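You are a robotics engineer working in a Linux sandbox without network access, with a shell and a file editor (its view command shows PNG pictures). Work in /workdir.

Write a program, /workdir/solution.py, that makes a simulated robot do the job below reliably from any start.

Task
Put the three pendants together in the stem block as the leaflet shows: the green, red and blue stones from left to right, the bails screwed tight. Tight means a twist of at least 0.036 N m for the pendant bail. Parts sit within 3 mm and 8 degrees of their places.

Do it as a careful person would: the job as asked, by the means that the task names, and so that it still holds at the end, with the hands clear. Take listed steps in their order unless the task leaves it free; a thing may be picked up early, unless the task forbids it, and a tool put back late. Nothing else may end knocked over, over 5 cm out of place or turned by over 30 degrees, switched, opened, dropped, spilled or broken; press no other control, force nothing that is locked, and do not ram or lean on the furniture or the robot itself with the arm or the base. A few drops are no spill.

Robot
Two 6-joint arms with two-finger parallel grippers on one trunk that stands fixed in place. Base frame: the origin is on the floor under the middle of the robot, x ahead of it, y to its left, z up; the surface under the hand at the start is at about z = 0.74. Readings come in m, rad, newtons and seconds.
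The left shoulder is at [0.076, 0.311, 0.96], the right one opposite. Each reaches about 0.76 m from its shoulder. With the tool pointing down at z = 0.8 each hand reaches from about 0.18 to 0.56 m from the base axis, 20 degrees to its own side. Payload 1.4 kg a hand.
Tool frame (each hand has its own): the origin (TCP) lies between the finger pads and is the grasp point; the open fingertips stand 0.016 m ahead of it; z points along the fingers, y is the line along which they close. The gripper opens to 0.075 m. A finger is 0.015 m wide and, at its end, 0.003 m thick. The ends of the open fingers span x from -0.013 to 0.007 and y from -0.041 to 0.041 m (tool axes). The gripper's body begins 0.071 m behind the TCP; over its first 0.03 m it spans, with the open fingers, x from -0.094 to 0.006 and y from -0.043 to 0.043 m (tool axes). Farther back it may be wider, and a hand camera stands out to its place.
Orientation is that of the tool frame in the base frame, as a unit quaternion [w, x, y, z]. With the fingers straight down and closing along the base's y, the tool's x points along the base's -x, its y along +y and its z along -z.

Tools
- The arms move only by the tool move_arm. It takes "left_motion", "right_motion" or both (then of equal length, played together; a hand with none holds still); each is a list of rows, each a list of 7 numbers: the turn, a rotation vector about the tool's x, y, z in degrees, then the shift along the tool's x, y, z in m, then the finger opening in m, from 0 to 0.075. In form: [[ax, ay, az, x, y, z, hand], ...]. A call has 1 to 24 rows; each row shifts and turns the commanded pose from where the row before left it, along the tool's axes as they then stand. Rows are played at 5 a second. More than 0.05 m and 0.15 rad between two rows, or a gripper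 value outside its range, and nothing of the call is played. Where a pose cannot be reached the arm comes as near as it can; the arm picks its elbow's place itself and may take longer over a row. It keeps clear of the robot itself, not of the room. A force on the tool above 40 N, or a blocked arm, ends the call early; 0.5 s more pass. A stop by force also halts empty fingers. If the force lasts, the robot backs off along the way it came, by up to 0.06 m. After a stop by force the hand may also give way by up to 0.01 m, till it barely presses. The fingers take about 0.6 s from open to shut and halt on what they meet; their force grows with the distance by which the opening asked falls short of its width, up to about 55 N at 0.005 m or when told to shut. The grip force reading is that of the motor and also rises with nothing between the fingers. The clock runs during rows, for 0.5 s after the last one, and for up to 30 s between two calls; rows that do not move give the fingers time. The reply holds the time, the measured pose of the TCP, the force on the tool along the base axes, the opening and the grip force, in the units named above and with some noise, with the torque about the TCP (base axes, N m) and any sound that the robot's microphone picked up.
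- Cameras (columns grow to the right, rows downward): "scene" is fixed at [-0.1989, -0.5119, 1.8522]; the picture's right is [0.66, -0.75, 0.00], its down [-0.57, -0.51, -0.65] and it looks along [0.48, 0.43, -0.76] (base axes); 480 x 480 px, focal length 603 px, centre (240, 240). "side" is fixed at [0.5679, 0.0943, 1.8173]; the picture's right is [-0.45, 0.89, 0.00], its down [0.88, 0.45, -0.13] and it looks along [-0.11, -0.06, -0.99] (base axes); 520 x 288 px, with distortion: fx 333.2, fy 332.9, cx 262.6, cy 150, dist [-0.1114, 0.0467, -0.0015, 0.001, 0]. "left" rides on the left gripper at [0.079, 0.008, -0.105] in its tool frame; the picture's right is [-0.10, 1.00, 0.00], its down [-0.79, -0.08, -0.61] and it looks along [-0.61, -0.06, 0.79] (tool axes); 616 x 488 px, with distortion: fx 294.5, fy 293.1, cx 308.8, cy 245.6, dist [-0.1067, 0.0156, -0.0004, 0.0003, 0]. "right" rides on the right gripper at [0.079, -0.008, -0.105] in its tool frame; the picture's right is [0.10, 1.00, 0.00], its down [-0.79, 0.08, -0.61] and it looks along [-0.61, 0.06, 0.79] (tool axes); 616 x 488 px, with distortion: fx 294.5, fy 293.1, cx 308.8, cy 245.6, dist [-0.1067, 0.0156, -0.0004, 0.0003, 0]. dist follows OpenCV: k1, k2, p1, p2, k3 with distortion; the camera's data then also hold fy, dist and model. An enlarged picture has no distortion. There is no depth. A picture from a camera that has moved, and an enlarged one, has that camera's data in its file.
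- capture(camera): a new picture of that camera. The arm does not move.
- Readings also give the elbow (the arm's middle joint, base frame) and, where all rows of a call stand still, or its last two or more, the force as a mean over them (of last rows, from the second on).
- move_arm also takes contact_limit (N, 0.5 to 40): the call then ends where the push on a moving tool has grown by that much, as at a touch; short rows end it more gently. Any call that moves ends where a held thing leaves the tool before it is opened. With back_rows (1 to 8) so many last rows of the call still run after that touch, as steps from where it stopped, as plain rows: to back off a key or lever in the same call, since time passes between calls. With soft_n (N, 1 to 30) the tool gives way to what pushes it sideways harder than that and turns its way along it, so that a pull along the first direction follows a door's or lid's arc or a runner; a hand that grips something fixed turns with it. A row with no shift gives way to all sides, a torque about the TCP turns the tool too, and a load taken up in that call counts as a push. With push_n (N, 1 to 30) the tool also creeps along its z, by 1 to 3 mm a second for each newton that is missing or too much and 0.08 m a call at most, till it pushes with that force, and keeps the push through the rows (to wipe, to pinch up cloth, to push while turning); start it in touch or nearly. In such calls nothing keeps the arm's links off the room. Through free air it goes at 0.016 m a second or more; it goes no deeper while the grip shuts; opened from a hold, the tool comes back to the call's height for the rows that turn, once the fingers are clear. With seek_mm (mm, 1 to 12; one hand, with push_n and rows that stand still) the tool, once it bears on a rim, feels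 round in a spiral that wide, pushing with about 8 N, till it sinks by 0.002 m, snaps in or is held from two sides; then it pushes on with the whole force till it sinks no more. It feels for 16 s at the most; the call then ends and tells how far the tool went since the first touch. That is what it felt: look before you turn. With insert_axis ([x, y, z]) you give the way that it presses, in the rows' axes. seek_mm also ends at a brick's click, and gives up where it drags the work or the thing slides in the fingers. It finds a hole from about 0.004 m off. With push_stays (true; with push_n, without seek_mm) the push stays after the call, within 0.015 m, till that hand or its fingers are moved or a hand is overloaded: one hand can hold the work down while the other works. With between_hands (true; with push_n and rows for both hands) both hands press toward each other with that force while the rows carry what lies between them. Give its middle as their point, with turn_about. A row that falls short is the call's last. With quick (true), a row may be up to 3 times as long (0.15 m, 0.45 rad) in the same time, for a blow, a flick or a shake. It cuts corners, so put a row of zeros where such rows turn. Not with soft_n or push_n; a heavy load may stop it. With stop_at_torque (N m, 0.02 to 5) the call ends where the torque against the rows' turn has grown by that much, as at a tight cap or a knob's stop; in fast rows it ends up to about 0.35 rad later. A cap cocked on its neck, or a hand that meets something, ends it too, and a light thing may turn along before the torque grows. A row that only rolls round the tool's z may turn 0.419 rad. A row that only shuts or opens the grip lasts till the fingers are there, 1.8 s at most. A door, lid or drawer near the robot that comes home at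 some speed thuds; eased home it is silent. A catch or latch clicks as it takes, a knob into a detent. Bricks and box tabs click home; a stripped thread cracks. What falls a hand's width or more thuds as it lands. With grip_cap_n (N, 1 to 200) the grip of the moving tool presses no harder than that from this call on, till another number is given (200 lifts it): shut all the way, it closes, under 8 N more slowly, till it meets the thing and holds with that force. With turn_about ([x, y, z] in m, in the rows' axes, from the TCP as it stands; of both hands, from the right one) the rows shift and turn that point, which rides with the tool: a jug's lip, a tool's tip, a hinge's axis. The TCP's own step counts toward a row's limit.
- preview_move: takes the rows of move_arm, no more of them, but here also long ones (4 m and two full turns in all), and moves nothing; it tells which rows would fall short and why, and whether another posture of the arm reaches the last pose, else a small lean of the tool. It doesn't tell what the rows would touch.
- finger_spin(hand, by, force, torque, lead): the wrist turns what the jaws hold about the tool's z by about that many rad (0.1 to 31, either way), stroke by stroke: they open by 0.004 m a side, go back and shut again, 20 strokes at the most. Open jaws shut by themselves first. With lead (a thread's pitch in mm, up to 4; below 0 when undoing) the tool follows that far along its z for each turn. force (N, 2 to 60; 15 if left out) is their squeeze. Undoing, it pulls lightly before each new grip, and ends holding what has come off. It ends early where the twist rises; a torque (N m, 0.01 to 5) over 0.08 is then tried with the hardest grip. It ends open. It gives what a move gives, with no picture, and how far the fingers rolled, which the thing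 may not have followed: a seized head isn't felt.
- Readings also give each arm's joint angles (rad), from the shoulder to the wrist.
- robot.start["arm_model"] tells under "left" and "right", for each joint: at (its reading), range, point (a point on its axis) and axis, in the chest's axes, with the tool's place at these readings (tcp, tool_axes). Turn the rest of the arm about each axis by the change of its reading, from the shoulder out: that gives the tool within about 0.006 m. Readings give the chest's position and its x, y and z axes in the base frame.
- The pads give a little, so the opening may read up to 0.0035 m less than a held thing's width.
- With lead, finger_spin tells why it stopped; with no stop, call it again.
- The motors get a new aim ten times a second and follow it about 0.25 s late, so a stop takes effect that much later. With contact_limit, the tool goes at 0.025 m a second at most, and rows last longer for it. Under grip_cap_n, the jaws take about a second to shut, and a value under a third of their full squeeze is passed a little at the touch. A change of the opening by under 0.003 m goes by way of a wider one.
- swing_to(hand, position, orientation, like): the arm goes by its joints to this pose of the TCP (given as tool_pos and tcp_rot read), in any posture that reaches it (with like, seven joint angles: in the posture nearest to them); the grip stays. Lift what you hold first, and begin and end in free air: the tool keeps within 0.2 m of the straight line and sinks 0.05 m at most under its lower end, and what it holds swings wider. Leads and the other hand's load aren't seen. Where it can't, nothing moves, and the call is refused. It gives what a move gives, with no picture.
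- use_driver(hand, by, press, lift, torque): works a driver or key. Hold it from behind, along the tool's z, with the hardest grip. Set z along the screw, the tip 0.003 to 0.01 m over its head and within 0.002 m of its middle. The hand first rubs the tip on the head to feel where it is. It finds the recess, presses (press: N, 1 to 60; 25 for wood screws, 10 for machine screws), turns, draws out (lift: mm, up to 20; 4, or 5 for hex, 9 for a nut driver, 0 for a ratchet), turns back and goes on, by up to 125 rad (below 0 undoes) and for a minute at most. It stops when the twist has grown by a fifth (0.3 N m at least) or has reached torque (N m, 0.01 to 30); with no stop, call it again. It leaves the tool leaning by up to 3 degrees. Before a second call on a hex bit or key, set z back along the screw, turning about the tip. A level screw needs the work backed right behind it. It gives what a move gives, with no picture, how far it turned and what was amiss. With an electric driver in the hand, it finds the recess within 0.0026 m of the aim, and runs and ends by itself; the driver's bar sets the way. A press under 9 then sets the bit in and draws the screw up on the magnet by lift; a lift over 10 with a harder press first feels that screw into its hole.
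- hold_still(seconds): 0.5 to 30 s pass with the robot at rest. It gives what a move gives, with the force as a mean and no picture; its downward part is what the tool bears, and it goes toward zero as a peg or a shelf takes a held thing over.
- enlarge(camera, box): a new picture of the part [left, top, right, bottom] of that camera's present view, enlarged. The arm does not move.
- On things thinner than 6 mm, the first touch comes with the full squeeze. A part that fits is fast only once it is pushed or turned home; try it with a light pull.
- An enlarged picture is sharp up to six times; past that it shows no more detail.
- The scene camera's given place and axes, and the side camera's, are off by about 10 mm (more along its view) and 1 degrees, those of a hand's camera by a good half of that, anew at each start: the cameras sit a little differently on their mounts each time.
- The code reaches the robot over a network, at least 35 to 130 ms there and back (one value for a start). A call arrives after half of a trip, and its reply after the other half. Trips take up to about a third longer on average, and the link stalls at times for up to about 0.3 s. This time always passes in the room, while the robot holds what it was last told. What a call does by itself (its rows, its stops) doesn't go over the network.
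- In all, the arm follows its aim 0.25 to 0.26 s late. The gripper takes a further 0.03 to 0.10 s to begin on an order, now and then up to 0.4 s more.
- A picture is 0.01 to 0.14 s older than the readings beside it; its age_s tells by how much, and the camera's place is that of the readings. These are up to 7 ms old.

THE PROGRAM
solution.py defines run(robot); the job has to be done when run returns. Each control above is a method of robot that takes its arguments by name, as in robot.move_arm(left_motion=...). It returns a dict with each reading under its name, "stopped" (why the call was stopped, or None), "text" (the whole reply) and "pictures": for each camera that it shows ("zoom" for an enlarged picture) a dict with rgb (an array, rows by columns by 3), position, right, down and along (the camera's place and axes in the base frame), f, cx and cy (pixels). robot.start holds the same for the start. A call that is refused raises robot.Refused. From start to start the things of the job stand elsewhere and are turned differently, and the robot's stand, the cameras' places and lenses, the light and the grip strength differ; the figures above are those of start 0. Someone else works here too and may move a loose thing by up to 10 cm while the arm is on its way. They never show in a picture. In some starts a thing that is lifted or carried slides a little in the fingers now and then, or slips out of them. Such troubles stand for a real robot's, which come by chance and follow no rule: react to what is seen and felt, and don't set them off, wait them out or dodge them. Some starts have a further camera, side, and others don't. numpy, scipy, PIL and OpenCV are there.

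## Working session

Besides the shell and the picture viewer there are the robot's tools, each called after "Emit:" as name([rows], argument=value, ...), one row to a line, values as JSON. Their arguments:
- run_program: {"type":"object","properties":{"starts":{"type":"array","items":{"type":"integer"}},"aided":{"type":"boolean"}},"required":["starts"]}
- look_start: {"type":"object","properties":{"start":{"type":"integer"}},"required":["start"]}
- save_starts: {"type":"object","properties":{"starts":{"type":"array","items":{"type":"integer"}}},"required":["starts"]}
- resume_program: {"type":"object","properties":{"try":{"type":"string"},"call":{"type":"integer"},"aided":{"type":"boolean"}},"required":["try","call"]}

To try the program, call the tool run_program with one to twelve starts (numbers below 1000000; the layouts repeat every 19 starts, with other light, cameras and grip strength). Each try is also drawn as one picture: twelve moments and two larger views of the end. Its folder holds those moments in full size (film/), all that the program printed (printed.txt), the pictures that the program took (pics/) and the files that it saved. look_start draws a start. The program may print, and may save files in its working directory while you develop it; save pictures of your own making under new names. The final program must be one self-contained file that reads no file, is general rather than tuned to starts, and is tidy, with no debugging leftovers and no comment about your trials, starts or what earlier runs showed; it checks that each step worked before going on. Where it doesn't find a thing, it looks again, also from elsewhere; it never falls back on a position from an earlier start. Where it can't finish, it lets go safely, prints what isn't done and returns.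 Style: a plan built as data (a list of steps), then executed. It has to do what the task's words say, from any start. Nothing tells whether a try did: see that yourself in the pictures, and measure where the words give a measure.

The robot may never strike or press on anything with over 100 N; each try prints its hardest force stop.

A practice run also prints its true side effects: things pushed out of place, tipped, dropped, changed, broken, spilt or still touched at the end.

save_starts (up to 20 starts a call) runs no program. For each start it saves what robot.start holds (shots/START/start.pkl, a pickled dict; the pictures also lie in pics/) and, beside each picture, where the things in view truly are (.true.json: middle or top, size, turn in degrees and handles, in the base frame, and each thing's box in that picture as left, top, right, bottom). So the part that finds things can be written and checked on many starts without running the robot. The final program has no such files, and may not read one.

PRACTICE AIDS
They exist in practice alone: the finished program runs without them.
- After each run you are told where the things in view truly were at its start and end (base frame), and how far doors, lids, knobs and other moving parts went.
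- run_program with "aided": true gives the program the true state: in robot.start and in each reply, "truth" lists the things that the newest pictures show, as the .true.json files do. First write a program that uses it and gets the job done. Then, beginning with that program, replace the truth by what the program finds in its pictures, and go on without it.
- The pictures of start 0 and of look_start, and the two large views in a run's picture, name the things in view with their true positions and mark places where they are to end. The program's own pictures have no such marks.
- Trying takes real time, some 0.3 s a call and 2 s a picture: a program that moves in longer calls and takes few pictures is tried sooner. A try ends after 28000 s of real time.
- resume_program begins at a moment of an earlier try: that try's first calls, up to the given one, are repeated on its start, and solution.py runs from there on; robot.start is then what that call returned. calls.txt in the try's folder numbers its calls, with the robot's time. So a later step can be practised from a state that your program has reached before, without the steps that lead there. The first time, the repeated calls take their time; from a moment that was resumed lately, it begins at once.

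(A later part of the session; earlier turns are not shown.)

View /workdir/tmp/m.png

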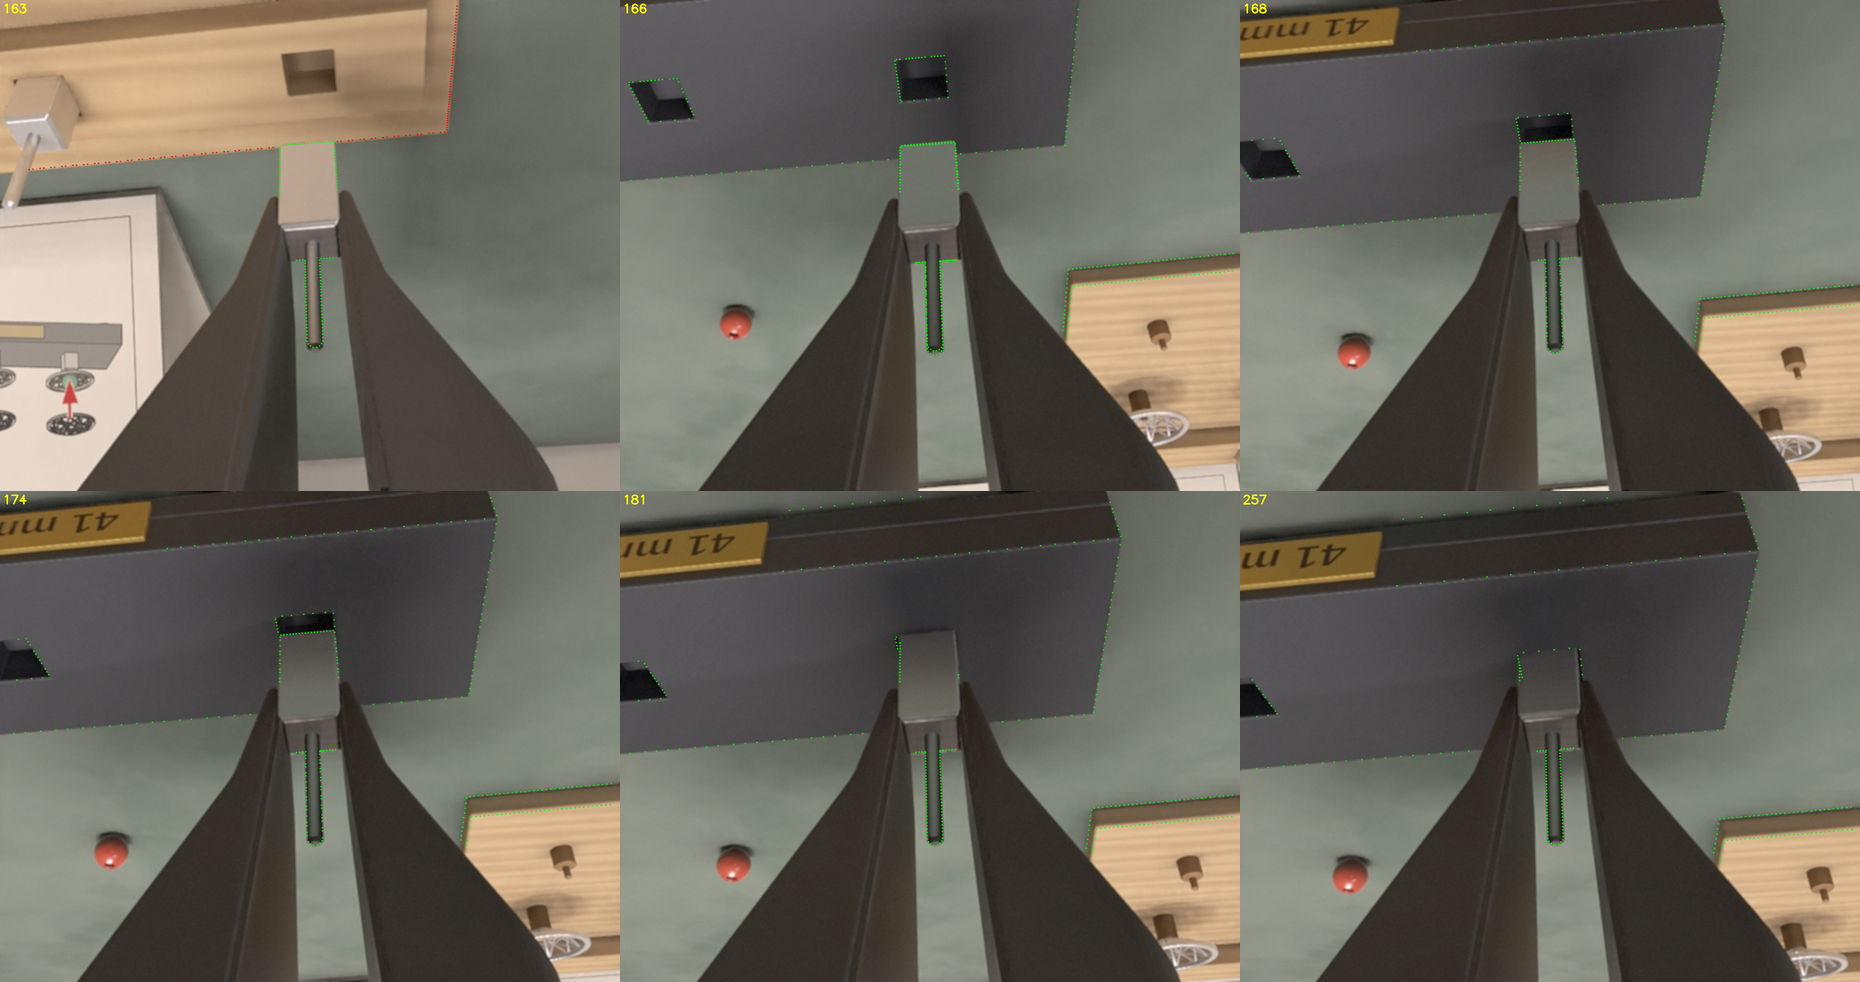

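```bash
cd /workdir && ls && wc -l src/* && cat src/10_geom.py src/20_shapes.py
```

```text
old
pics
runs
shots
show_green_stone_0.pkl
show_green_stone_45.pkl
show_left_bail_0.pkl
show_left_bail_45.pkl
show_left_lower_dome_0.pkl
show_left_lower_dome_45.pkl
show_left_stem_0.pkl
show_left_stem_45.pkl
show_left_upper_dome_0.pkl
show_left_upper_dome_45.pkl
solution.py
src
start0
tmp
tools
  141 src/10_geom.py
  103 src/20_shapes.py
  177 src/30_vision.py
  111 src/40_belief.py
  260 src/50_scene.py
  194 src/60_arm.py
  162 src/70_plan.py
  387 src/80_job.py
   43 src/90_run.py
 1578 total
import contextlib
import functools
import itertools
import time
from dataclasses import dataclass, replace

import cv2
import numpy as np
from scipy.ndimage import gaussian_filter1d
from scipy.spatial.transform import Rotation

MM, DEG = 1e-3, np.pi / 180
X, Y, Z = np.eye(3)
RANDOM = np.random.default_rng(0)


class Trouble(Exception):
    """A step did not work out."""


# ---------------------------------------------------------------- poses

def rot(vector):
    return cv2.Rodrigues(np.asarray(vector, float))[0]


def rotvec(matrix):
    return Rotation.from_matrix(matrix).as_rotvec()


def pose(place=(0, 0, 0), axes=np.eye(3)):
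    result = np.eye(4)
    result[:3, :3], result[:3, 3] = axes, place
    return result


def level_pose(x, y, z, yaw=0.0):
    return pose((x, y, z), rot(yaw * Z))


def inverse(frame):
    return pose(-frame[:3, 3] @ frame[:3, :3], frame[:3, :3].T)


def carry(frame, points):
    return np.asarray(points) @ frame[:3, :3].T + frame[:3, 3]


def nudged(frame, step):
    """The frame shifted by step[:3] and turned about its own origin by step[3:]."""
    return pose(frame[:3, 3] + step[:3], rot(step[3:]) @ frame[:3, :3])


def gap(goal, frame):
    """The step that nudges the frame onto the goal."""
    return np.r_[goal[:3, 3] - frame[:3, 3], rotvec(goal[:3, :3] @ frame[:3, :3].T)]


def raised(frame, height):
    return pose(height * Z) @ frame


def yaw_of(frame):
    return np.arctan2(frame[1, 0], frame[0, 0])


def wrapped(angle, period=2 * np.pi):
    return (angle + period / 2) % period - period / 2


def norm(vectors):
    return np.linalg.norm(vectors, axis=-1)


def unit(vectors):
    return vectors / np.maximum(norm(vectors), 1e-12)[..., None]


def cross_matrix(v):
    return np.array([[0, -v[2], v[1]], [v[2], 0, -v[0]], [-v[1], v[0], 0]])


# ---------------------------------------------------------------- arm kinematics

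SIDES = {"left": 1, "right": -1}
DOWN = np.diag([-1.0, 1.0, -1.0])
AXES = np.array([Z, Y, Y, Y, X, Z])
LINKS = np.array([[.02, 0, 0], [0, 0, .264], [.245, 0, .06], [0, 0, -.074], [0, 0, 0], [-.044, 0, -.1663]])
LOWEST = np.array([-2.0, -1.536, -1.05, -3.107, -1.536, -2.06])  # the elbow is kept from stretching out
HIGHEST = np.array([2.0, 2.06, 1.48, -.035, 1.536, 2.06])
MASSES = [(1, 1.47, (0, 0, .13)), (2, .98, (.12, 0, .055)), (3, .47, (0, 0, -.055)),
          (4, .4, (0, 0, 0)), (5, .9, (0, 0, -.08))]


def arm_base(side):
    return pose((.06, .3 * SIDES[side], .96))


def chain(joints):
    """The tool's pose in the arm's base, and each joint's origin and axes."""
    place, axes, origins, turns = np.zeros(3), np.eye(3), [], []
    for axis, link, angle in zip(AXES, LINKS, joints):
        axes = axes @ rot(axis * angle)
        origins.append(place)
        turns.append(axes)
        place = place + axes @ link
    return pose(place, axes @ DOWN), np.array(origins), np.array(turns)


def solve_joints(tool):
    """The joint angles for a tool pose in the arm's base; None beyond the arm's length."""
    hand = tool[:3, :3] @ DOWN
    wrist = tool[:3, 3] - hand @ LINKS[5]
    swing = np.arctan2(wrist[1], wrist[0])
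    back = rot(-swing * Z)
    hand = back @ hand
    pitch = np.arctan2(hand[0, 2], hand[2, 2])
    out, _, up = back @ wrist - rot(pitch * Y) @ LINKS[3] - LINKS[0]
    span, upper, fore = np.hypot(out, up), LINKS[1, 2], np.hypot(LINKS[2, 0], LINKS[2, 2])
    if not .05 < span < upper + fore:
        return None
    shoulder = np.arctan2(out, up) - np.arccos((upper ** 2 + span ** 2 - fore ** 2) / (2 * upper * span))
    elbow = np.arccos((span ** 2 - upper ** 2 - fore ** 2) / (2 * upper * fore)) - np.arctan2(LINKS[2, 0], LINKS[2, 2])
    return np.array([swing, shoulder, elbow, pitch - shoulder - elbow,
                     -np.arcsin(np.clip(hand[1, 2], -1, 1)), np.arctan2(hand[1, 0], hand[1, 1])])


def gravity_torques(joints):
    _, origins, turns = chain(joints)
    axes = np.einsum("jab,jb->ja", turns, AXES)
    torques = np.zeros(6)
    for j, mass, centre in MASSES:
        levers = origins[j] + turns[j] @ centre - origins[:j + 1]
        torques[:j + 1] += 9.81 * mass * (levers[:, 0] * axes[:j + 1, 1] - levers[:, 1] * axes[:j + 1, 0])
    return torques


def hand_axes(heading, tilt=0.0, lean=0.0, roll=0.0):
    """Tool axes: fingers down, then tilted towards the heading, leant sideways and rolled."""
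    return rot(heading * Z) @ rot(-tilt * Y) @ rot(lean * X) @ rot(roll * Z) @ DOWN


# ---------------------------------------------------------------- shapes (written in mm)

def box(length, width, bottom, top, x=0.0, y=0.0):
    corners = itertools.product((x - length / 2, x + length / 2), (y - width / 2, y + width / 2), (bottom, top))
    return np.array(list(corners)) * MM


def lathe(*profile, sides=40):
    """The points of a solid of revolution about z, from (radius, height) pairs."""
    angles = np.arange(sides) * 2 * np.pi / sides
    return np.array([(r * np.cos(a), r * np.sin(a), z) for r, z in profile for a in angles]) * MM


def arc(radius, angle, count, centre=0.0):
    return [(centre + radius * np.cos(a), radius * np.sin(a)) for a in np.linspace(-angle, angle, count) * DEG]


@dataclass(frozen=True, eq=False)
class Shape:
    solids: list            # convex pieces that make up the silhouette
    upper_marks: list = ()  # flat figures seen from +z
    lower_marks: list = ()  # flat figures seen from -z
    cue: tuple = None       # how the inside differs from the outside, in tones; None for any way
    fixtures: list = ()     # further pieces that are only in the hand's way


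@dataclass(frozen=True, eq=False)
class Kind:
    """A kind of part. Its frame is at its middle, with z as it points up in the pendant."""
    shape: Shape
    width: float    # across the grip
    grip: float     # where it is held, above its middle
    mouth: float    # where it first meets the pin or socket, above its middle
    seat: float     # where its middle ends up, above the table
    let_go: float   # from how far above its seat it may slide home by itself
    squeeze: float  # the grip force
    rests: tuple    # the ways in which it can lie about: (height of its middle, turn about y, turn about its own z)
    steady: float   # from how many degrees of tilt it rights itself
    area: tuple     # the least and the most that it covers in a picture


def board(*fixtures):
    return Shape([box(220, 200, 0, 9)], [box(220, 200, 9, 9)], cue=(0, 1, -.5), fixtures=fixtures)


def dome(up):
    """A pierced dome with its hub up (1) or down (-1)."""
    outside = [lathe((r, up * z)) for r, z in ((20.6, -2.45), (18, -2.45), (4.75, 4.4))]
    inside = [lathe((r, up * z)) for r, z in ((20.6, -4.5), (18, -4.5), (4.75, 2.6))]
    profile = [(r, up * z) for r, z in ((20.6, -4.5), (20.6, -2.45), (14, 1), (10, 2.7), (4.75, 4.4))]
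    return Shape([lathe(*profile)], *(outside, inside)[::up])


TABLE = 0.74
FLOORS = np.array([0, 9, 20.5]) * MM
SLOTS = (-70, 0, 70)
BOARDS = {"left": board(box(200, 30, 9, 21, y=65), *[box(10, 10, 9, 25, x, y) for x in SLOTS for y in (0, -65)]),
          "right": board(*[box(10, 10, 9, 33, x, 40) for x in SLOTS], *[box(14, 14, 9, 20, x, -45) for x in SLOTS])}
BLOCK = Shape([box(219.7, 53.7, 0, 19.9)], [box(219.7, 53.7, 19.9, 19.9)] + [box(13, 13, 19.9, 19.9, x) for x in SLOTS],
              cue=(-.2, 1, 1), fixtures=[box(86, 3, 0, 20.5, y=-27.5)])
BLOCK_TOP, PIN_TIP = 20 * MM, 59 * MM
BAIL_OVER_DOME = 20 * MM  # from middle to middle, where the thread takes
STEM = Kind(Shape([np.r_[box(9, 9, -25, -25), box(12, 12, -23.5, -.8), box(10.4, 10.4, .5, .5)],
                   lathe((1.45, .5), (1.45, 24.2), (.8, 25))]),
            *np.array([12, -5, -25, 34, -1]) * MM, 40, ((25, 0, 0), (6, 90, 0)), 16, (150, 650))
LOWER_DOME = Kind(dome(-1), *np.array([40, 3.2, -4.5, 39, 2]) * MM, 15, ((4.5, 0, 0), (4.5, 180, 0)), 30, (300, 1600))
STONE = Kind(Shape([lathe(*arc(6.8, 65, 15))], [lathe((2, 5.4))], [lathe((2, -5.4))]),
             *np.array([13, 0, -6.2, 43, 5]) * MM, 20, ((6.3, 0, 0),), 18, (60, 260))
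UPPER_DOME = Kind(dome(1), *np.array([40, -2, 2.6, 48, 2.5]) * MM, 15, LOWER_DOME.rests, 30, LOWER_DOME.area)
BAIL = Kind(Shape([lathe((5.8, -12), (6.4, -11.4), (6.4, -3.3), (3, .3)),
                   lathe(*arc(1.15, 90, 5, centre=5), sides=24)[:, [0, 2, 1]] + 6.1 * MM * Z],
                  [lathe((6.3, -3.3))], [lathe((5.8, -12)), lathe((2.7, -12))]),
            *np.array([12, -6, -12, 64.5, 1]) * MM, 20, ((12, 0, 0), (6.2, 90, 25), (6.2, 90, 90), (6.2, 90, 155)), 26, (70, 700))

OPEN = 75 * MM
FINGER = [MM * np.array([(5.5, 0, 16), (-4.9, 0, 16), (5.5, 0, 2.2), (-17.3, 0, 2.3), (-1.5, 2.9, -49.5),
                         (-63.2, 2.95, -49.4), (5.9, 2, 16.7), (5.9, 3, 15.6), (6.1, 7.6, -11.3)]),
          MM * np.array([(6.1, 7.6, -11.3), (6.3, 23.4, -49.5), (4, 4.9, -49.5), (-50, 23.4, -49.5)])]
HAND_BODY = box(108, 136, -100, -50, x=-42)


def finger_solids(opening):
    return [(piece + opening / 2 * Y) * (1, sign, 1) for sign in (1, -1) for piece in FINGER]


def camera_mount(side):
    along, right = unit(np.array([-.6091, -.0598 * SIDES[side], .7909])), np.array([-.0977 * SIDES[side], .9952, 0])
    right = unit(right - along * (right @ along))
    return pose((.0792, .0076 * SIDES[side], -.1047), np.c_[right, np.cross(along, right), along])


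def edge_points(solid, spacing):
    """Points along all the lines between a solid's corners."""
    points = np.concatenate([np.linspace(a, b, 2 + int(norm(b - a) / spacing)) for a, b in itertools.combinations(solid, 2)])
    return np.r_[solid, points[np.unique(np.round(points / spacing), axis=0, return_index=True)[1]]]


@functools.cache
def hand_points(side, opening):
    bulk = [HAND_BODY - 20 * MM * Z, carry(camera_mount(side), box(48, 48, -28, 2))]
    return np.concatenate([edge_points(solid, 5 * MM) for solid in finger_solids(opening)]
                          + [edge_points(solid, 15 * MM) for solid in bulk])
```

```bash
cd /workdir && cat src/80_job.py
```

```text
# ---------------------------------------------------------------- the steps of the job

@dataclass(frozen=True)
class Part:
    name: str
    kind: Kind
    slot: int             # which socket it belongs to
    label: str = "metal"  # its colour
    home: tuple = None    # the board on which it is laid out, and its row and height there in mm


# Places to look at, for the left arm: x, y, distance, and the hand's tilt, lean and roll.
LOOKOUTS = [(.53, .28, .32, 25, 0, 0), (.53, .27, .2, 10, 25, 70), (.44, .25, .12, 0, 0, 0), (.53, .27, .2, 30, -25, -70),
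            (.64, .3, .25, 35, 0, 0), (.6, .04, .25, 40, 0, 0), (.48, .02, .3, 30, 0, 0), (.46, .05, .18, 20, -20, 60),
            (.44, .06, .17, 20, 15, -60), (.34, .05, .24, 12, 0, 0)]


GRASPED, SLID = spread((.7, .4, .5), (2, 3, 1)), spread((2, .3, 3), (1.5, 7, 1.5))
SEATED, SHIFTED = spread((.3, .3, .25), (.5, .5, 2.5)), spread((2, 2, .5), (3, 3, 3))
TRIES = np.array([(0, 0), (0, 0), (1, 0), (-1, 0), (0, 1), (0, -1), (2, 0), (-2, 0)]) * MM


def lookout(side, x, y, distance, tilt, lean, roll):
    sign = SIDES[side]
    place = np.array([x, sign * y, TABLE + .01])
    axes = hand_axes(bearing(side, place), tilt * DEG, sign * lean * DEG, sign * roll * DEG)
    return pose(place - distance * axes[:, 2], axes)


def vantage(arm, place, height, lean=0, roll=0):
    """A pose from which a hand looks at a place."""
    for tilt in range(15, 55, 5):
        axes = hand_axes(bearing(arm.side, place), tilt * DEG, lean * DEG, roll * DEG)
        tool = pose(place + axes[:, 2] * (TABLE + height - place[2]) / axes[2, 2], axes)
        if arm.joints_for(tool, .05) is not None:
            break
    return tool


class Job:
    def __init__(self, robot):
        self.robot, self.scene = robot, Scene()
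        self.arms = [Arm(robot, self.scene, side) for side in SIDES]
        self.views, self.mounted = [], []
        self.held = self.grasped = None  # the arm and the part in its hand, and the part's pose in that hand

    def use(self, arm):
        """Get the other arm out of the way."""
        for other in self.arms:
            if other is not arm:
                other.park()
        return arm

    def arm_for(self, place):
        return self.use(max(self.arms, key=lambda arm: SIDES[arm.side] * place[1] - .08 * arm.parked))

    def observe(self, arm, name, *landmarks, margin=.025):
        """Look at a thing and what is round it; gives the names of those that are there."""
        scene = self.scene
        view = arm.look(np.concatenate([scene.points(thing) for thing in (name, *landmarks) if thing == name or thing not in SLABS]), margin)
        plays = {name: SLID if scene.parents[name] == arm.tool else SHIFTED}
        return {thing for thing in dict.fromkeys((name, *landmarks, *scene.slabs())) if scene.see(view, thing, plays.get(thing))}

    def lose(self, part, where):
        self.scene.forget(part.name)
        raise Trouble(f"the {part.name} is not {where}")

    # ---- finding things

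    def survey(self):
        """Find the boards and the block, and learn the arms' errors from seeing them from many sides."""
        scene, fingers, self.views = self.scene, [], []
        for arm in self.arms:
            arm.park()
        for arm in self.arms:
            self.use(arm).swing(pose((.26, .3 * SIDES[arm.side], .84), hand_axes(0, -20 * DEG)))
            fingers.append(arm.look(carry(arm.frame(), box(10, 90, -25, 16)), .015))
            if not scene.see_fingers(fingers[-1]):
                raise Trouble(f"the {arm.side} camera does not show the fingers")
            for aim in LOOKOUTS:
                arm.swing(lookout(arm.side, *aim))
                self.views.append(arm.look())
        for side in SIDES:
            own = [view for view in self.views if view.side == side]
            scene.find_slab(own[:1], f"{side} board")
            for view in own:
                scene.see(view, f"{side} board")
        scene.doubt_arms()
        for view in fingers:
            scene.see_fingers(view)
        self.find_slabs()
        if sum(scene.plate_vote(view) for view in self.views) < 0:
            scene.values["block"] = scene.values["block"] @ level_pose(0, 0, 0, np.pi)

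    def find_slabs(self):
        merits = dict.fromkeys(SLABS, 0)
        for name in SLABS:
            self.scene.find_slab(self.views, name)
        for view in self.views:
            for name in sorted(SLABS, key=lambda name: name != f"{view.side} board"):
                merits[name] += self.scene.see(view, name)
        if min(merits.values()) < 3:
            raise Trouble(f"the {min(merits, key=merits.get)} is not to be seen")

    def take_stock(self, parts):
        for part in parts:
            if part.home:
                board, row, height = part.home
                frame = level_pose(SLOTS[part.slot] * MM, row * MM, height * MM)
                self.scene.add(part.name, part.kind.shape, frame, spread((.8, .8, .3), 1.5), board)
        self.find([part for part in parts if part.name not in self.scene.shapes])

    def sweep(self):
        for arm in self.arms:
            for aim in LOOKOUTS:
                self.use(arm).travel(lookout(arm.side, *aim))
                yield arm.look()

    def find(self, parts):
        """Find loose parts in the latest views, and else in new ones from all round."""
        missing, tried = list(parts), []
        for view in itertools.chain(self.views, self.sweep()):
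            for label, place, area in self.scene.blobs(view):
                alike = [part for part in missing if part.label == label and part.kind.area[0] < area / MM ** 2 < part.kind.area[1]]
                if alike and all(norm(place - other) > .015 for other in tried) and (label != "metal" or place[0] < LEAFLET_FOOT):
                    if self.identify(alike[0], place):
                        missing.remove(alike[0])
                    else:
                        tried.append(place)
            if not missing:
                return
        raise Trouble("not found: " + ", ".join(part.name for part in missing))

    def identify(self, part, place):
        """Look closely at a place from two sides, and enter the part in the scene if it lies there."""
        scene, arm, views = self.scene, self.arm_for(place), []
        first = 1 if arm.reading.joints[5] > 0 else -1
        for sign in (first, -first):
            arm.travel(vantage(arm, place, .105, 10 * sign, 55 * sign))
            views.append(arm.look(place[None], .05))
            for name in scene.slabs():
                scene.see(views[-1], name)
        for order in (views, views[::-1]):
            spots = [spot for label, spot, area in scene.blobs(order[0]) if label == part.label and area > part.kind.area[0] * MM ** 2]
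            for spot in sorted(spots, key=lambda spot: norm(spot - place))[:1]:
                if scene.discover(order, part.name, part.kind, scene.resting_poses(order[0], part.kind, spot)):
                    return True
        return False

    # ---- the block

    def bring_block(self):
        """Slide the block to where both hands can work over it, with its plate towards the robot."""
        scene = self.scene
        for _ in range(8):
            route = drag_route(scene)
            if len(route) < 3 or (np.abs(gap(BENCH, route[0])) < spread((25, 35, 10), 15)).all():
                return
            arm, hold, count = block_grasp(scene, self.arms, route)
            self.use(arm).opening = 70 * MM
            arm.travel(raised(route[0] @ hold, HOVER))
            for height in (.02, 0):
                if "block" not in self.observe(arm, "block", margin=0):
                    raise Trouble("the block is not where it was")
                arm.glide(raised(scene.frame("block") @ hold, height))
            arm.grip(0)
            scene.hang("block", arm.tool, spread(1, .5))
            try:
                for frame in route[1:count] + 2 * [route[count - 1]]:
                    if abs(arm.reading.opening - 53 * MM) > 6 * MM:
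                        raise Trouble("the block is not in the fingers")
                    aim = arm.joints_near(frame @ inverse(scene.values["block"]))
                    arm.play([aim + np.clip(.8 * (arm.command - arm.reading.joints), -.08, .08)], pace=.012, rest=0)
            finally:
                here = scene.frame("block")
                scene.hang("block", None, spread((8, 8, 0), (0, 0, 6)), level_pose(*here[:2, 3], TABLE, yaw_of(here)))
            arm.grip(70 * MM)
            arm.glide(raised(arm.frame(), .09), pace=.02)
            if "block" not in self.observe(arm, "block"):
                raise Trouble("the block is not where it was let go")
        raise Trouble("the block does not get to its place")

    # ---- the parts

    def seat(self, part):
        """Where a part belongs, as things stand."""
        if part.kind is STEM:
            return self.scene.frame("block") @ level_pose(SLOTS[part.slot] * MM, 0, STEM.seat)
        return self.scene.frame(self.stack(part)[0]) @ level_pose(0, 0, part.kind.seat - STEM.seat)

    def stack(self, part):
        return [other.name for other in self.mounted if other.slot == part.slot and other != part]

    def landmark(self, part):
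        """What shows best where a part's pin or socket is."""
        return ["block", *(other.name for other in self.mounted if other.slot == part.slot and other != part and other.kind is not STONE)][-1]

    def pick(self, part):
        """Take a part so that it can be seated, or failing that, so that it can be set down more handily."""
        scene, name, kind = self.scene, part.name, part.kind
        seated, staged = seating(scene, name, kind, self.seat(part), 41), staging(scene, name, kind)
        grasp = best_grasp(scene, self.arms, name, kind, lambda *hold: min(seated(*hold)[0], DETOUR + staged(*hold)[0]))
        if grasp is None:
            raise Trouble(f"no hand can take the {name}")
        arm = self.use(grasp.arm)

        def goal(height):
            return pose(carry(scene.frame(name), kind.grip * Z) + height * Z) @ grasp.tool

        def check():
            if name not in self.observe(arm, name):
                self.lose(part, "where it was")
        arm.opening = grasp.opening
        arm.travel(goal(HOVER))
        check()
        arm.glide(goal(.014))
        check()
        for _ in range(3):
            arm.approach(goal(0), tolerance=1.1 * MM)
            arm.hold()
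            check()
            if norm(arm.miss(goal(0))) < 1.8 * MM:
                break
        arm.grip(0, kind.squeeze)
        held = right_way_up(kind, inverse(arm.frame()) @ scene.frame(name))
        if kind is STEM:
            face = max((*held[:3, :2].T, *-held[:3, :2].T), key=lambda normal: normal[1])
            held = nudged(held, np.r_[0, 0, 0, np.cross(face, Y)])
        held[1, 3] -= carry(held, kind.grip * Z)[1]
        scene.put(name, held, GRASPED, arm.tool)
        self.held, self.grasped = (arm, part), held
        arm.glide(raised(arm.frame(), HOVER))
        self.check_held()

    def check_held(self, *landmarks):
        """Look at the part in the hand; tells whether one of the landmarks shows too."""
        arm, part = self.held
        if not -4 * MM < arm.reading.opening - part.kind.width < 2.5 * MM:
            self.held = None
            self.lose(part, "in the fingers")
        self.scene.put(part.name, self.grasped, GRASPED, arm.tool)
        return bool(self.observe(arm, part.name, *landmarks) & set(landmarks))

    def release(self, parent, deviations, frame=None):
        (arm, part), self.held = self.held, None
        self.scene.hang(part.name, parent, deviations, frame)
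        arm.grip(part.kind.width + 12 * MM)
        arm.glide(raised(arm.frame(), HOVER))

    def set_down(self):
        """Put the part in the hand on a free spot of the table; gives the spot."""
        scene, (arm, part) = self.scene, self.held
        ending = staging(scene, part.name, part.kind)
        arm.travel(raised(ending(arm, scene.values[part.name])[1], HOVER))
        self.check_held()
        goal = ending(arm, scene.values[part.name])[1]
        arm.glide(raised(goal, .02), raised(goal, .008))
        arm.sink(1.5 * MM - arm.miss(goal)[2])
        self.release(None, SHIFTED)
        scene.forget(part.name)
        return scene.frame(part.name)[:3, 3]

    def insert(self, end):
        """Bring the part in the hand down on its pin or into its socket."""
        scene, (arm, part) = self.scene, self.held
        kind, landmark = part.kind, self.landmark(part)
        entry = (BLOCK_TOP if kind is STEM else PIN_TIP) - kind.seat - kind.mouth

        def goal(height, aside=(0, 0)):
            seat, held = self.seat(part), scene.values[part.name]
            yaw = yaw_of(inverse(seat) @ end @ held)
            yaw -= wrapped(yaw, np.pi / 2) * (kind is STEM)
            tool = seat @ level_pose(0, 0, entry + height, yaw) @ inverse(held)
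            return pose(aside[0] * np.cross(tool[:3, 1], Z) + aside[1] * tool[:3, 1]) @ tool, carry(held, kind.mouth * Z)
        arm.travel(goal(.035)[0])
        if not self.check_held(landmark, "block"):
            raise Trouble(f"the {landmark} is not where it was")
        for aside in TRIES:
            arm.glide(goal(.012)[0])
            self.check_held(landmark)
            arm.approach(*goal(.003, aside), tolerance=.7 * MM)
            self.check_held(landmark)
            if norm(arm.miss(*goal(.003, aside))[:2]) > .8 * MM:
                arm.approach(*goal(.003, aside), tolerance=.7 * MM)
            arm.sink(-arm.miss(*goal(kind.let_go - entry))[2])
            if self.has_taken(landmark) if kind is BAIL else self.has_sunk((entry + kind.let_go) / 2):
                return
            arm.glide(raised(arm.frame(), max(.003, arm.miss(*goal(.006))[2])))
        raise Trouble(f"the {part.name} does not go in")

    def has_sunk(self, height):
        """Whether the part in the hand is less than some height above its seat."""
        self.check_held()
        part = self.held[1]
        return (inverse(self.seat(part)) @ self.scene.frame(part.name))[2, 3] < height

    def has_taken(self, dome):
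        """Whether the bail in the hand has taken on its thread: the dome under it then follows a light pull."""
        scene, (arm, part) = self.scene, self.held
        low = arm.frame()
        aside = low[:3, 1] * np.copysign(2 * MM, low[:3, 1] @ gap(scene.frame(part.name), self.seat(part))[:3])
        for lift in (.005, .007, .009):
            if arm.miss(low)[2] > -.004:
                arm.glide(pose(aside + lift * Z) @ low)
        with scene.supposing():
            scene.loosen(dome, spread((3, 3, 5), 2))
            taken = dome in self.observe(arm, part.name, dome)
            taken &= norm((scene.relative(dome, part.name)[0][:3, 3] + BAIL_OVER_DOME * Z) * (1, 1, .6)) < 2.4 * MM
        if taken:
            arm.glide(low)
        return taken

    def mount(self, part):
        """Put a part in its place, setting it down on the way as often as it takes to get a handy grip."""
        scene, name, kind = self.scene, part.name, part.kind
        for _ in range(6):
            if name not in scene.shapes:
                self.find([part])
            self.pick(part)
            arm = self.held[0]
            cost, end = seating(scene, name, kind, self.seat(part), 48)(arm, scene.values[name])
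            if cost < 2 * DETOUR:
                break
            self.identify(part, self.set_down())
        else:
            raise Trouble(f"the {name} cannot be stood up")
        self.insert(end)
        seat = self.seat(part)
        seat = seat @ level_pose(0, 0, 0, yaw_of(inverse(seat) @ scene.frame(name)))
        self.release((*self.stack(part), "block")[0], SEATED, seat)
        seen = name in self.observe(arm, name, self.landmark(part))
        if not seen or norm(scene.frame(name)[:3, 3] - self.seat(part)[:3, 3]) > 3 * MM:
            self.lose(part, "in its place")
        self.mounted.append(part)

    def screw(self, part):
        """Turn a bail stroke by stroke, till it stays behind while the fingers slip round it."""
        scene, name, dome = self.scene, part.name, self.landmark(part)
        arm = self.arm_for(self.seat(part)[:3, 3])

        def stroke():
            place = carry(self.seat(part), (BAIL.grip + 1.5 * MM) * Z)
            return [pinching(place, hand_axes(bearing(arm.side, place) + turn * DEG)) for turn in np.linspace(70, -70, 11)]

        def loop_angle():
            view = arm.look(np.r_[scene.points(name), scene.points(dome)], .015)
            scene.see(view, "block")
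            scene.see(view, dome, SHIFTED)
            seeds = [(level_pose(0, 0, BAIL.seat - UPPER_DOME.seat + 1.5 * MM, yaw * DEG), spread((1, 1, 2), (2, 2, 12)), dome)
                     for yaw in range(0, 180, 30)]
            if not scene.discover([view], name, BAIL, seeds):
                raise Trouble(f"the {name} is not on its stem")
            return yaw_of(scene.frame(name))
        arm.opening = 30 * MM
        arm.travel(raised(stroke()[0], HOVER))
        loop_angle()
        arm.glide(stroke()[0])
        angle, slips = loop_angle(), 0
        for _ in range(32):
            arm.grip(0, BAIL.squeeze)
            arm.glide(*stroke()[1:], quick=True)
            gripped = abs(arm.reading.opening - BAIL.width) < 2 * MM
            arm.grip(30 * MM)
            arm.glide(*stroke()[-2::-1], quick=True)
            before, angle = angle, loop_angle()
            slips = slips + 1 if gripped and abs(wrapped(angle - before, np.pi)) < 20 * DEG else 0
            if slips == 2:
                return
        raise Trouble(f"the {name} does not get tight")

    # ---- after trouble, and at the end

    def rest(self):
        """Empty the hands safely and take them away."""
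        if self.held:
            self.set_down()
        for arm in self.arms:
            if not arm.parked:
                arm.grip(min(OPEN, max(arm.opening, arm.reading.opening + 12 * MM)))
                arm.park()

    def recover(self):
        self.rest()
        self.views = list(self.sweep())
        self.find_slabs()
```

```bash
cd /workdir && cat src/30_vision.py src/40_belief.py
```

```text
# ---------------------------------------------------------------- fitting a shape to a picture

class Cone:
    """The rays from the camera that meet a convex solid."""

    def __init__(self, points):
        rays = unit(points)
        middle = unit(rays.mean(0))
        across = unit(np.cross(middle, X if abs(middle[0]) < .8 else Y))
        flat = rays @ np.c_[across, np.cross(middle, across)] / np.maximum(rays @ middle, .02)[:, None]
        self.starts = points[cv2.convexHull((1e3 * flat).astype(np.float32), returnPoints=False)[:, 0]]
        self.ends = np.roll(self.starts, -1, 0)
        self.normals = unit(np.cross(self.ends, self.starts))
        self.distance = norm(points.mean(0))

    def covers(self, points, margin):
        return (unit(points) @ self.normals.T < margin).all(-1)

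    def border(self, spacing):
        """Evenly spread points of the outline, with its outward normals in the picture."""
        marks = np.r_[0, np.cumsum(norm(unit(self.ends) - unit(self.starts)))]
        at = np.interp(np.arange(spacing / 2, marks[-1], spacing), marks, np.arange(len(marks)))
        edge = np.minimum(at.astype(int), len(self.starts) - 1)
        points = self.starts[edge] + (at - edge)[:, None] * (self.ends - self.starts)[edge]
        return points, unit(self.normals[edge, :2])


@dataclass
class Fit:
    frame: np.ndarray        # the shape's pose in the camera frame
    information: np.ndarray  # what the picture tells about a nudge of that pose
    pull: np.ndarray         # the information times the nudge that the picture alone asks for
    support: float           # the share of the outline that lies on an edge
    surprise: float          # the distance from the expected pose, in standard deviations

    @property
    def merit(self):
        return self.support - .01 * self.surprise ** 2

    def differs(self, other):
        """Whether two outlines lie farther apart than sheen and blur account for."""
        step = gap(self.frame, other.frame)
        return step @ self.information @ step > 400


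class View:
    """An undistorted picture from a hand camera, with the arm's readings at that moment."""

    def __init__(self, picture, side, reading):
        self.side, self.reading = side, reading
        self.rgb = np.asarray(picture["rgb"], np.float32)
        self.size = np.array(self.rgb.shape[1::-1])
        self.focal, self.centre = picture["f"], np.array([picture["cx"], picture["cy"]]) - .5
        red, green, blue = np.moveaxis(np.log(self.rgb + 12), 2, 0)
        self.tones = np.dstack([(red + green + blue) / 3, 2.5 * (red - green), 2.5 * (blue - green)])

    def project(self, points):
        return points[..., :2] / np.maximum(points[..., 2:], 1e-4) * self.focal + self.centre

    def rays(self, pixels):
        flat = (np.asarray(pixels) - self.centre) / self.focal
        return np.concatenate([flat, np.ones_like(flat[..., :1])], -1)

    def shows(self, points, border=5):
        pixels = self.project(points)
        return (points[..., 2] > .02) & ((pixels > border) & (pixels < self.size - 1 - border)).all(-1)

    @staticmethod
    def sample(image, pixels):
        return cv2.remap(image, pixels.astype(np.float32), None, cv2.INTER_LINEAR, borderMode=cv2.BORDER_REPLICATE)

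    def outline(self, shape, frame, hidden, most=160):
        """The visible points of a shape's edges in the camera frame, their normals, and which are silhouette."""
        eye = inverse(frame)[:3, 3]
        marks = [m for m in shape.upper_marks if unit(eye - m.mean(0))[2] > .15]
        marks += [m for m in shape.lower_marks if unit(eye - m.mean(0))[2] < -.15]
        solids = [Cone(carry(frame, solid)) for solid in shape.solids]
        pieces = []
        for cone in solids + [Cone(carry(frame, mark)) for mark in marks]:
            points, normals = cone.border(3 / self.focal)
            keep, outer = self.shows(points), cone in solids
            inside = np.zeros(len(points), bool)
            for other in solids:
                if other is not cone:
                    inside |= other.covers(points, -.5 / self.focal)
            keep &= ~inside if outer else inside
            pieces.append(np.c_[points, normals, np.full(len(points), outer)][keep])
        found = np.concatenate(pieces)
        found = found[~hidden(found[:, :3])]
        if len(found) > most:
            rarity = np.cumsum(np.exp(8 * found[:, 3:5] @ found[::3, 3:5].T).sum(1).clip(3000) ** -.8)
            found = found[np.unique(np.searchsorted(rarity, np.linspace(0, rarity[-1], most, endpoint=False)))]
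        return found[:, :3], found[:, 3:5], found[:, 5] > 0

    def exposure(self, shape, frame, hidden):
        """The share of a shape's edges that is not hidden."""
        points = self.outline(shape, frame, lambda points: np.zeros(len(points), bool))[0]
        return np.sum(~hidden(points)) / max(len(points), 1)

    def motion(self, points, frame):
        """How the points move in the picture with a nudge of the frame."""
        flat = np.concatenate([np.broadcast_to(np.eye(2), (len(points), 2, 2)),
                               -(points[:, :2] / points[:, 2:])[..., None]], 2) * (self.focal / points[:, 2, None, None])
        return np.concatenate([flat, np.cross((points - frame[:3, 3])[:, None], flat)], 2)

    def nearest_edges(self, pixels, normals, reach):
        """For each pixel, the way along its normal to the best edge, and whether there is one."""
        ways = np.arange(-np.ceil(reach) - 3, np.ceil(reach) + 3.1, .5)
        lines = pixels[:, None] + ways[:, None] * normals[:, None]
        along = (normals[:, ::-1] * (1, -1))[:, None]
        colours = sum(self.sample(self.rgb, lines + k * along) for k in (-2, -1, 0, 1, 2)) / 5
        slope = 2 * norm(gaussian_filter1d(colours, 1.6, axis=1, order=1))
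        before, here, after = slope[:, 5:-7], slope[:, 6:-6], slope[:, 7:-5]
        peaks = (here >= before) & (here > after) & (here > 2 + .02 * colours[:, 6:-6].mean(2))
        best = np.arange(len(pixels)), (peaks * np.sqrt(here) * np.exp(-(ways[6:-6] / reach) ** 2)).argmax(1)
        fine = .25 * (before - after)[best] / np.minimum((before - 2 * here + after)[best], -1e-6)
        return ways[6:-6][best[1]] + np.clip(fine, -.25, .25), peaks[best]

    def contrast(self, shape, pixels, normals, outer, width):
        """How well each of several outlines, given by their pixels, parts unlike tones."""
        tones = cv2.GaussianBlur(self.tones, None, max(.8, width / 2))
        step = self.sample(tones, pixels - width * normals) - self.sample(tones, pixels + width * normals)
        change = norm(step)
        if shape.cue is not None:
            change = np.where(outer, step @ unit(np.array(shape.cue)), change * (width < 2.5) / 2)
        return (change / (np.abs(change) + .25)).mean(-1)

    def search(self, shape, frame, root, hidden, count=900):
        """The best pose among those that the belief allows, by a cloud of guesses that narrows."""
        guesses = 1.4 * RANDOM.standard_normal((count, 6))
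        best, width = np.zeros(6), None
        for _ in range(9):
            at = nudged(frame, root @ best)
            points, normals, outer = self.outline(shape, at, hidden, 90)
            if len(points) < 8:
                break
            motion = self.motion(points, at) @ root
            across = np.einsum("pi,pij->pj", normals, motion)
            width = max(1.2, min(12.0, np.sqrt((across ** 2).sum(1).mean()) / 2.5) if width is None else width / 1.6)
            pixels = self.project(points) + ((guesses - best) @ motion.reshape(-1, 6).T).reshape(count, -1, 2)
            merit = self.contrast(shape, pixels, normals, outer, width) - .002 * norm(guesses) ** 2
            leaders = guesses[np.argsort(-merit)[:count // 30]]
            settled = width == 1.2 and np.abs(across @ (leaders[0] - best)).mean() < 1
            best = leaders[0]
            if settled:
                break
            spread = np.linalg.cholesky(np.linalg.inv(2 * np.eye(6) + 3 * across.T @ across / len(points) / width ** 2))
            guesses = np.repeat(leaders, 30, 0) + RANDOM.standard_normal((count, 6)) @ spread.T
            guesses[::30] = leaders
        return best

    def fit(self, shape, frame, covariance, hidden):
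        """Fit a shape that is expected at a pose with some covariance; None if too little of it is in view."""
        values, vectors = np.linalg.eigh(covariance)
        root = vectors * np.sqrt(np.maximum(values, 1e-14))
        guess = self.search(shape, frame, root, hidden)
        for reach in (3.5, 2.5, 2.0):
            at = nudged(frame, root @ guess)
            points, normals, outer = self.outline(shape, at, hidden)
            if len(points) < 12:
                return None
            scatter = np.hypot(.35, .08 * MM * self.focal / points[:, 2])
            ways, found = self.nearest_edges(self.project(points), normals, reach * max(1, 1.5 * scatter.mean()))
            across = np.einsum("pi,pij->pj", normals, self.motion(points, at))
            slopes, change = across @ root, np.zeros(6)
            for softness in (4, 3, 2, 1.5, 1.5):
                misses = (ways - slopes @ change) / scatter
                trust = found / (1 + (misses / softness) ** 2) ** 2 / scatter ** 2 * min(1, 40 / len(points))
                weights = np.diag(trust)
                for swell in (2.5 * scatter * outer, 2.5 * scatter * ~outer):  # blur and sheen widen or narrow whole outlines
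                    weights -= np.outer(trust * swell, trust * swell) / (1 + trust @ swell ** 2)
                change = np.linalg.solve(np.eye(6) + slopes.T @ weights @ slopes, slopes.T @ weights @ ways - guess)
            guess = guess + change
        misses = ways - slopes @ change
        return Fit(nudged(frame, root @ guess), across.T @ weights @ across, across.T @ weights @ misses,
                   np.mean(found & (np.abs(misses) < 2.5 * scatter)), norm(guess))

# ---------------------------------------------------------------- what is where

@dataclass
class Reading:
    """An arm as its motors tell it."""
    joints: np.ndarray
    sense: np.ndarray  # which way each joint has just turned, from -1 to 1
    opening: float

    def gains(self):
        """How offsets, sag, backlash and slack add to the read angles."""
        return np.hstack([np.eye(6), np.diag(gravity_torques(self.joints)), np.diag(self.sense), np.eye(6)])


def spread(shift, turn):
    """Standard deviations of a pose, from mm and degrees (one value, or one for each axis)."""
    return np.r_[np.broadcast_to(shift, 3) * MM, np.broadcast_to(turn, 3) * DEG]


SLACK = np.array([1.6, .8, 1.0, 1.3, 1.5, 2.0]) * 1e-3
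JOINT_ERRORS = np.r_[np.zeros(6), 0, .0007, .0005, .005, .011, 0, -.002, -.0008, 0, 0, -.001, 0, np.zeros(6)]
JOINT_SPREAD = np.r_[.012, .02, .02, .07, .05, .05, 0, .001, .002, .005, .006, .01, np.full(6, .0007), SLACK]


class Belief:
    """A Kalman filter over the arms' joint errors and over poses that hang from one another."""

    def __init__(self):
        self.values, self.parents, self.slots, self.readings = {}, {}, {}, {}
        self.covariance = np.zeros((0, 0))

    def put(self, name, value, deviations, parent=None):
        """Set an entry anew, forgetting what was known of it."""
        if name not in self.slots:
            size = len(self.covariance)
            self.slots[name] = np.arange(size, size + len(deviations))
            self.covariance = np.pad(self.covariance, (0, len(deviations)))
        self.values[name], self.parents[name] = value, parent
        self.covariance[self.slots[name]] = self.covariance[:, self.slots[name]] = 0
        self.loosen(name, deviations)

    def loosen(self, name, deviations):
        self.covariance[self.slots[name], self.slots[name]] += deviations ** 2

    @contextlib.contextmanager
    def supposing(self):
        """Whatever is put or taken in within this context is undone afterwards."""
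        kept = {key: value.copy() for key, value in vars(self).items()}
        try:
            yield
        finally:
            vars(self).update(kept)

    def read(self, side, reading):
        """Take an arm's new reading; a joint that has moved has new slack."""
        if reading is self.readings.get(side):
            return
        name = side, "joints"
        kept = np.exp(-np.abs(reading.joints - self.readings.get(side, reading).joints) / .02 - .005)
        slack = self.slots[name][-6:]
        self.values[name] = self.values[name] * np.r_[np.ones(18), kept]
        self.covariance[slack] *= kept[:, None]
        self.covariance[:, slack] *= kept
        self.covariance[slack, slack] += (1 - kept ** 2) * SLACK ** 2
        self.readings[side] = reading

    def trace(self, name):
        """An entry's pose in the world, and the twist of that pose for each unknown."""
        if name is None:
            return np.eye(4), np.zeros((6, len(self.covariance)))
        frame, twists = self.trace(self.parents[name])
        value = self.values[name]
        if value.ndim == 1:
            reading = self.readings[name[0]]
            gains = reading.gains()
            tool, origins, turns = chain(reading.joints + gains @ value)
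            axes = np.einsum("jab,jb->ja", turns, AXES) @ frame[:3, :3].T
            twists[:, self.slots[name]] = np.c_[np.cross(carry(frame, origins), axes), axes].T @ gains
            return frame @ tool, twists
        axes, frame = frame[:3, :3], frame @ value
        twists[:, self.slots[name]] = np.block([[axes, cross_matrix(frame[:3, 3]) @ axes], [np.zeros((3, 3)), axes]])
        return frame, twists

    def frame(self, name):
        return self.trace(name)[0]

    def relative(self, name, viewer):
        """An entry's pose in the viewer's frame, and the nudge of that pose for each unknown."""
        (frame, twists), (eye, eye_twists) = self.trace(name), self.trace(viewer)
        shift, turn = np.split(twists - eye_twists, 2)
        return inverse(eye) @ frame, np.r_[eye[:3, :3].T @ (shift - cross_matrix(frame[:3, 3]) @ turn), eye[:3, :3].T @ turn]

    def expect(self, name, viewer):
        frame, slopes = self.relative(name, viewer)
        return frame, slopes @ self.covariance @ slopes.T

    def absorb(self, name, viewer, fit, weight=1.0):
        """Take in a fitted pose."""
        information, pull = weight * fit.information, weight * fit.pull
        start, change = dict(self.values), np.zeros(len(self.covariance))
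        for _ in range(3):
            frame, slopes = self.relative(name, viewer)
            shared = self.covariance @ slopes.T
            gain = shared @ np.linalg.inv(np.eye(6) + information @ slopes @ shared)
            change = gain @ (information @ (gap(fit.frame, frame) + slopes @ change) + pull)
            for key, value in start.items():
                step = change[self.slots[key]]
                self.values[key] = value + step if value.ndim == 1 else nudged(value, step)
        self.covariance = self.covariance - gain @ information @ shared.T
        self.covariance = (self.covariance + self.covariance.T) / 2
```

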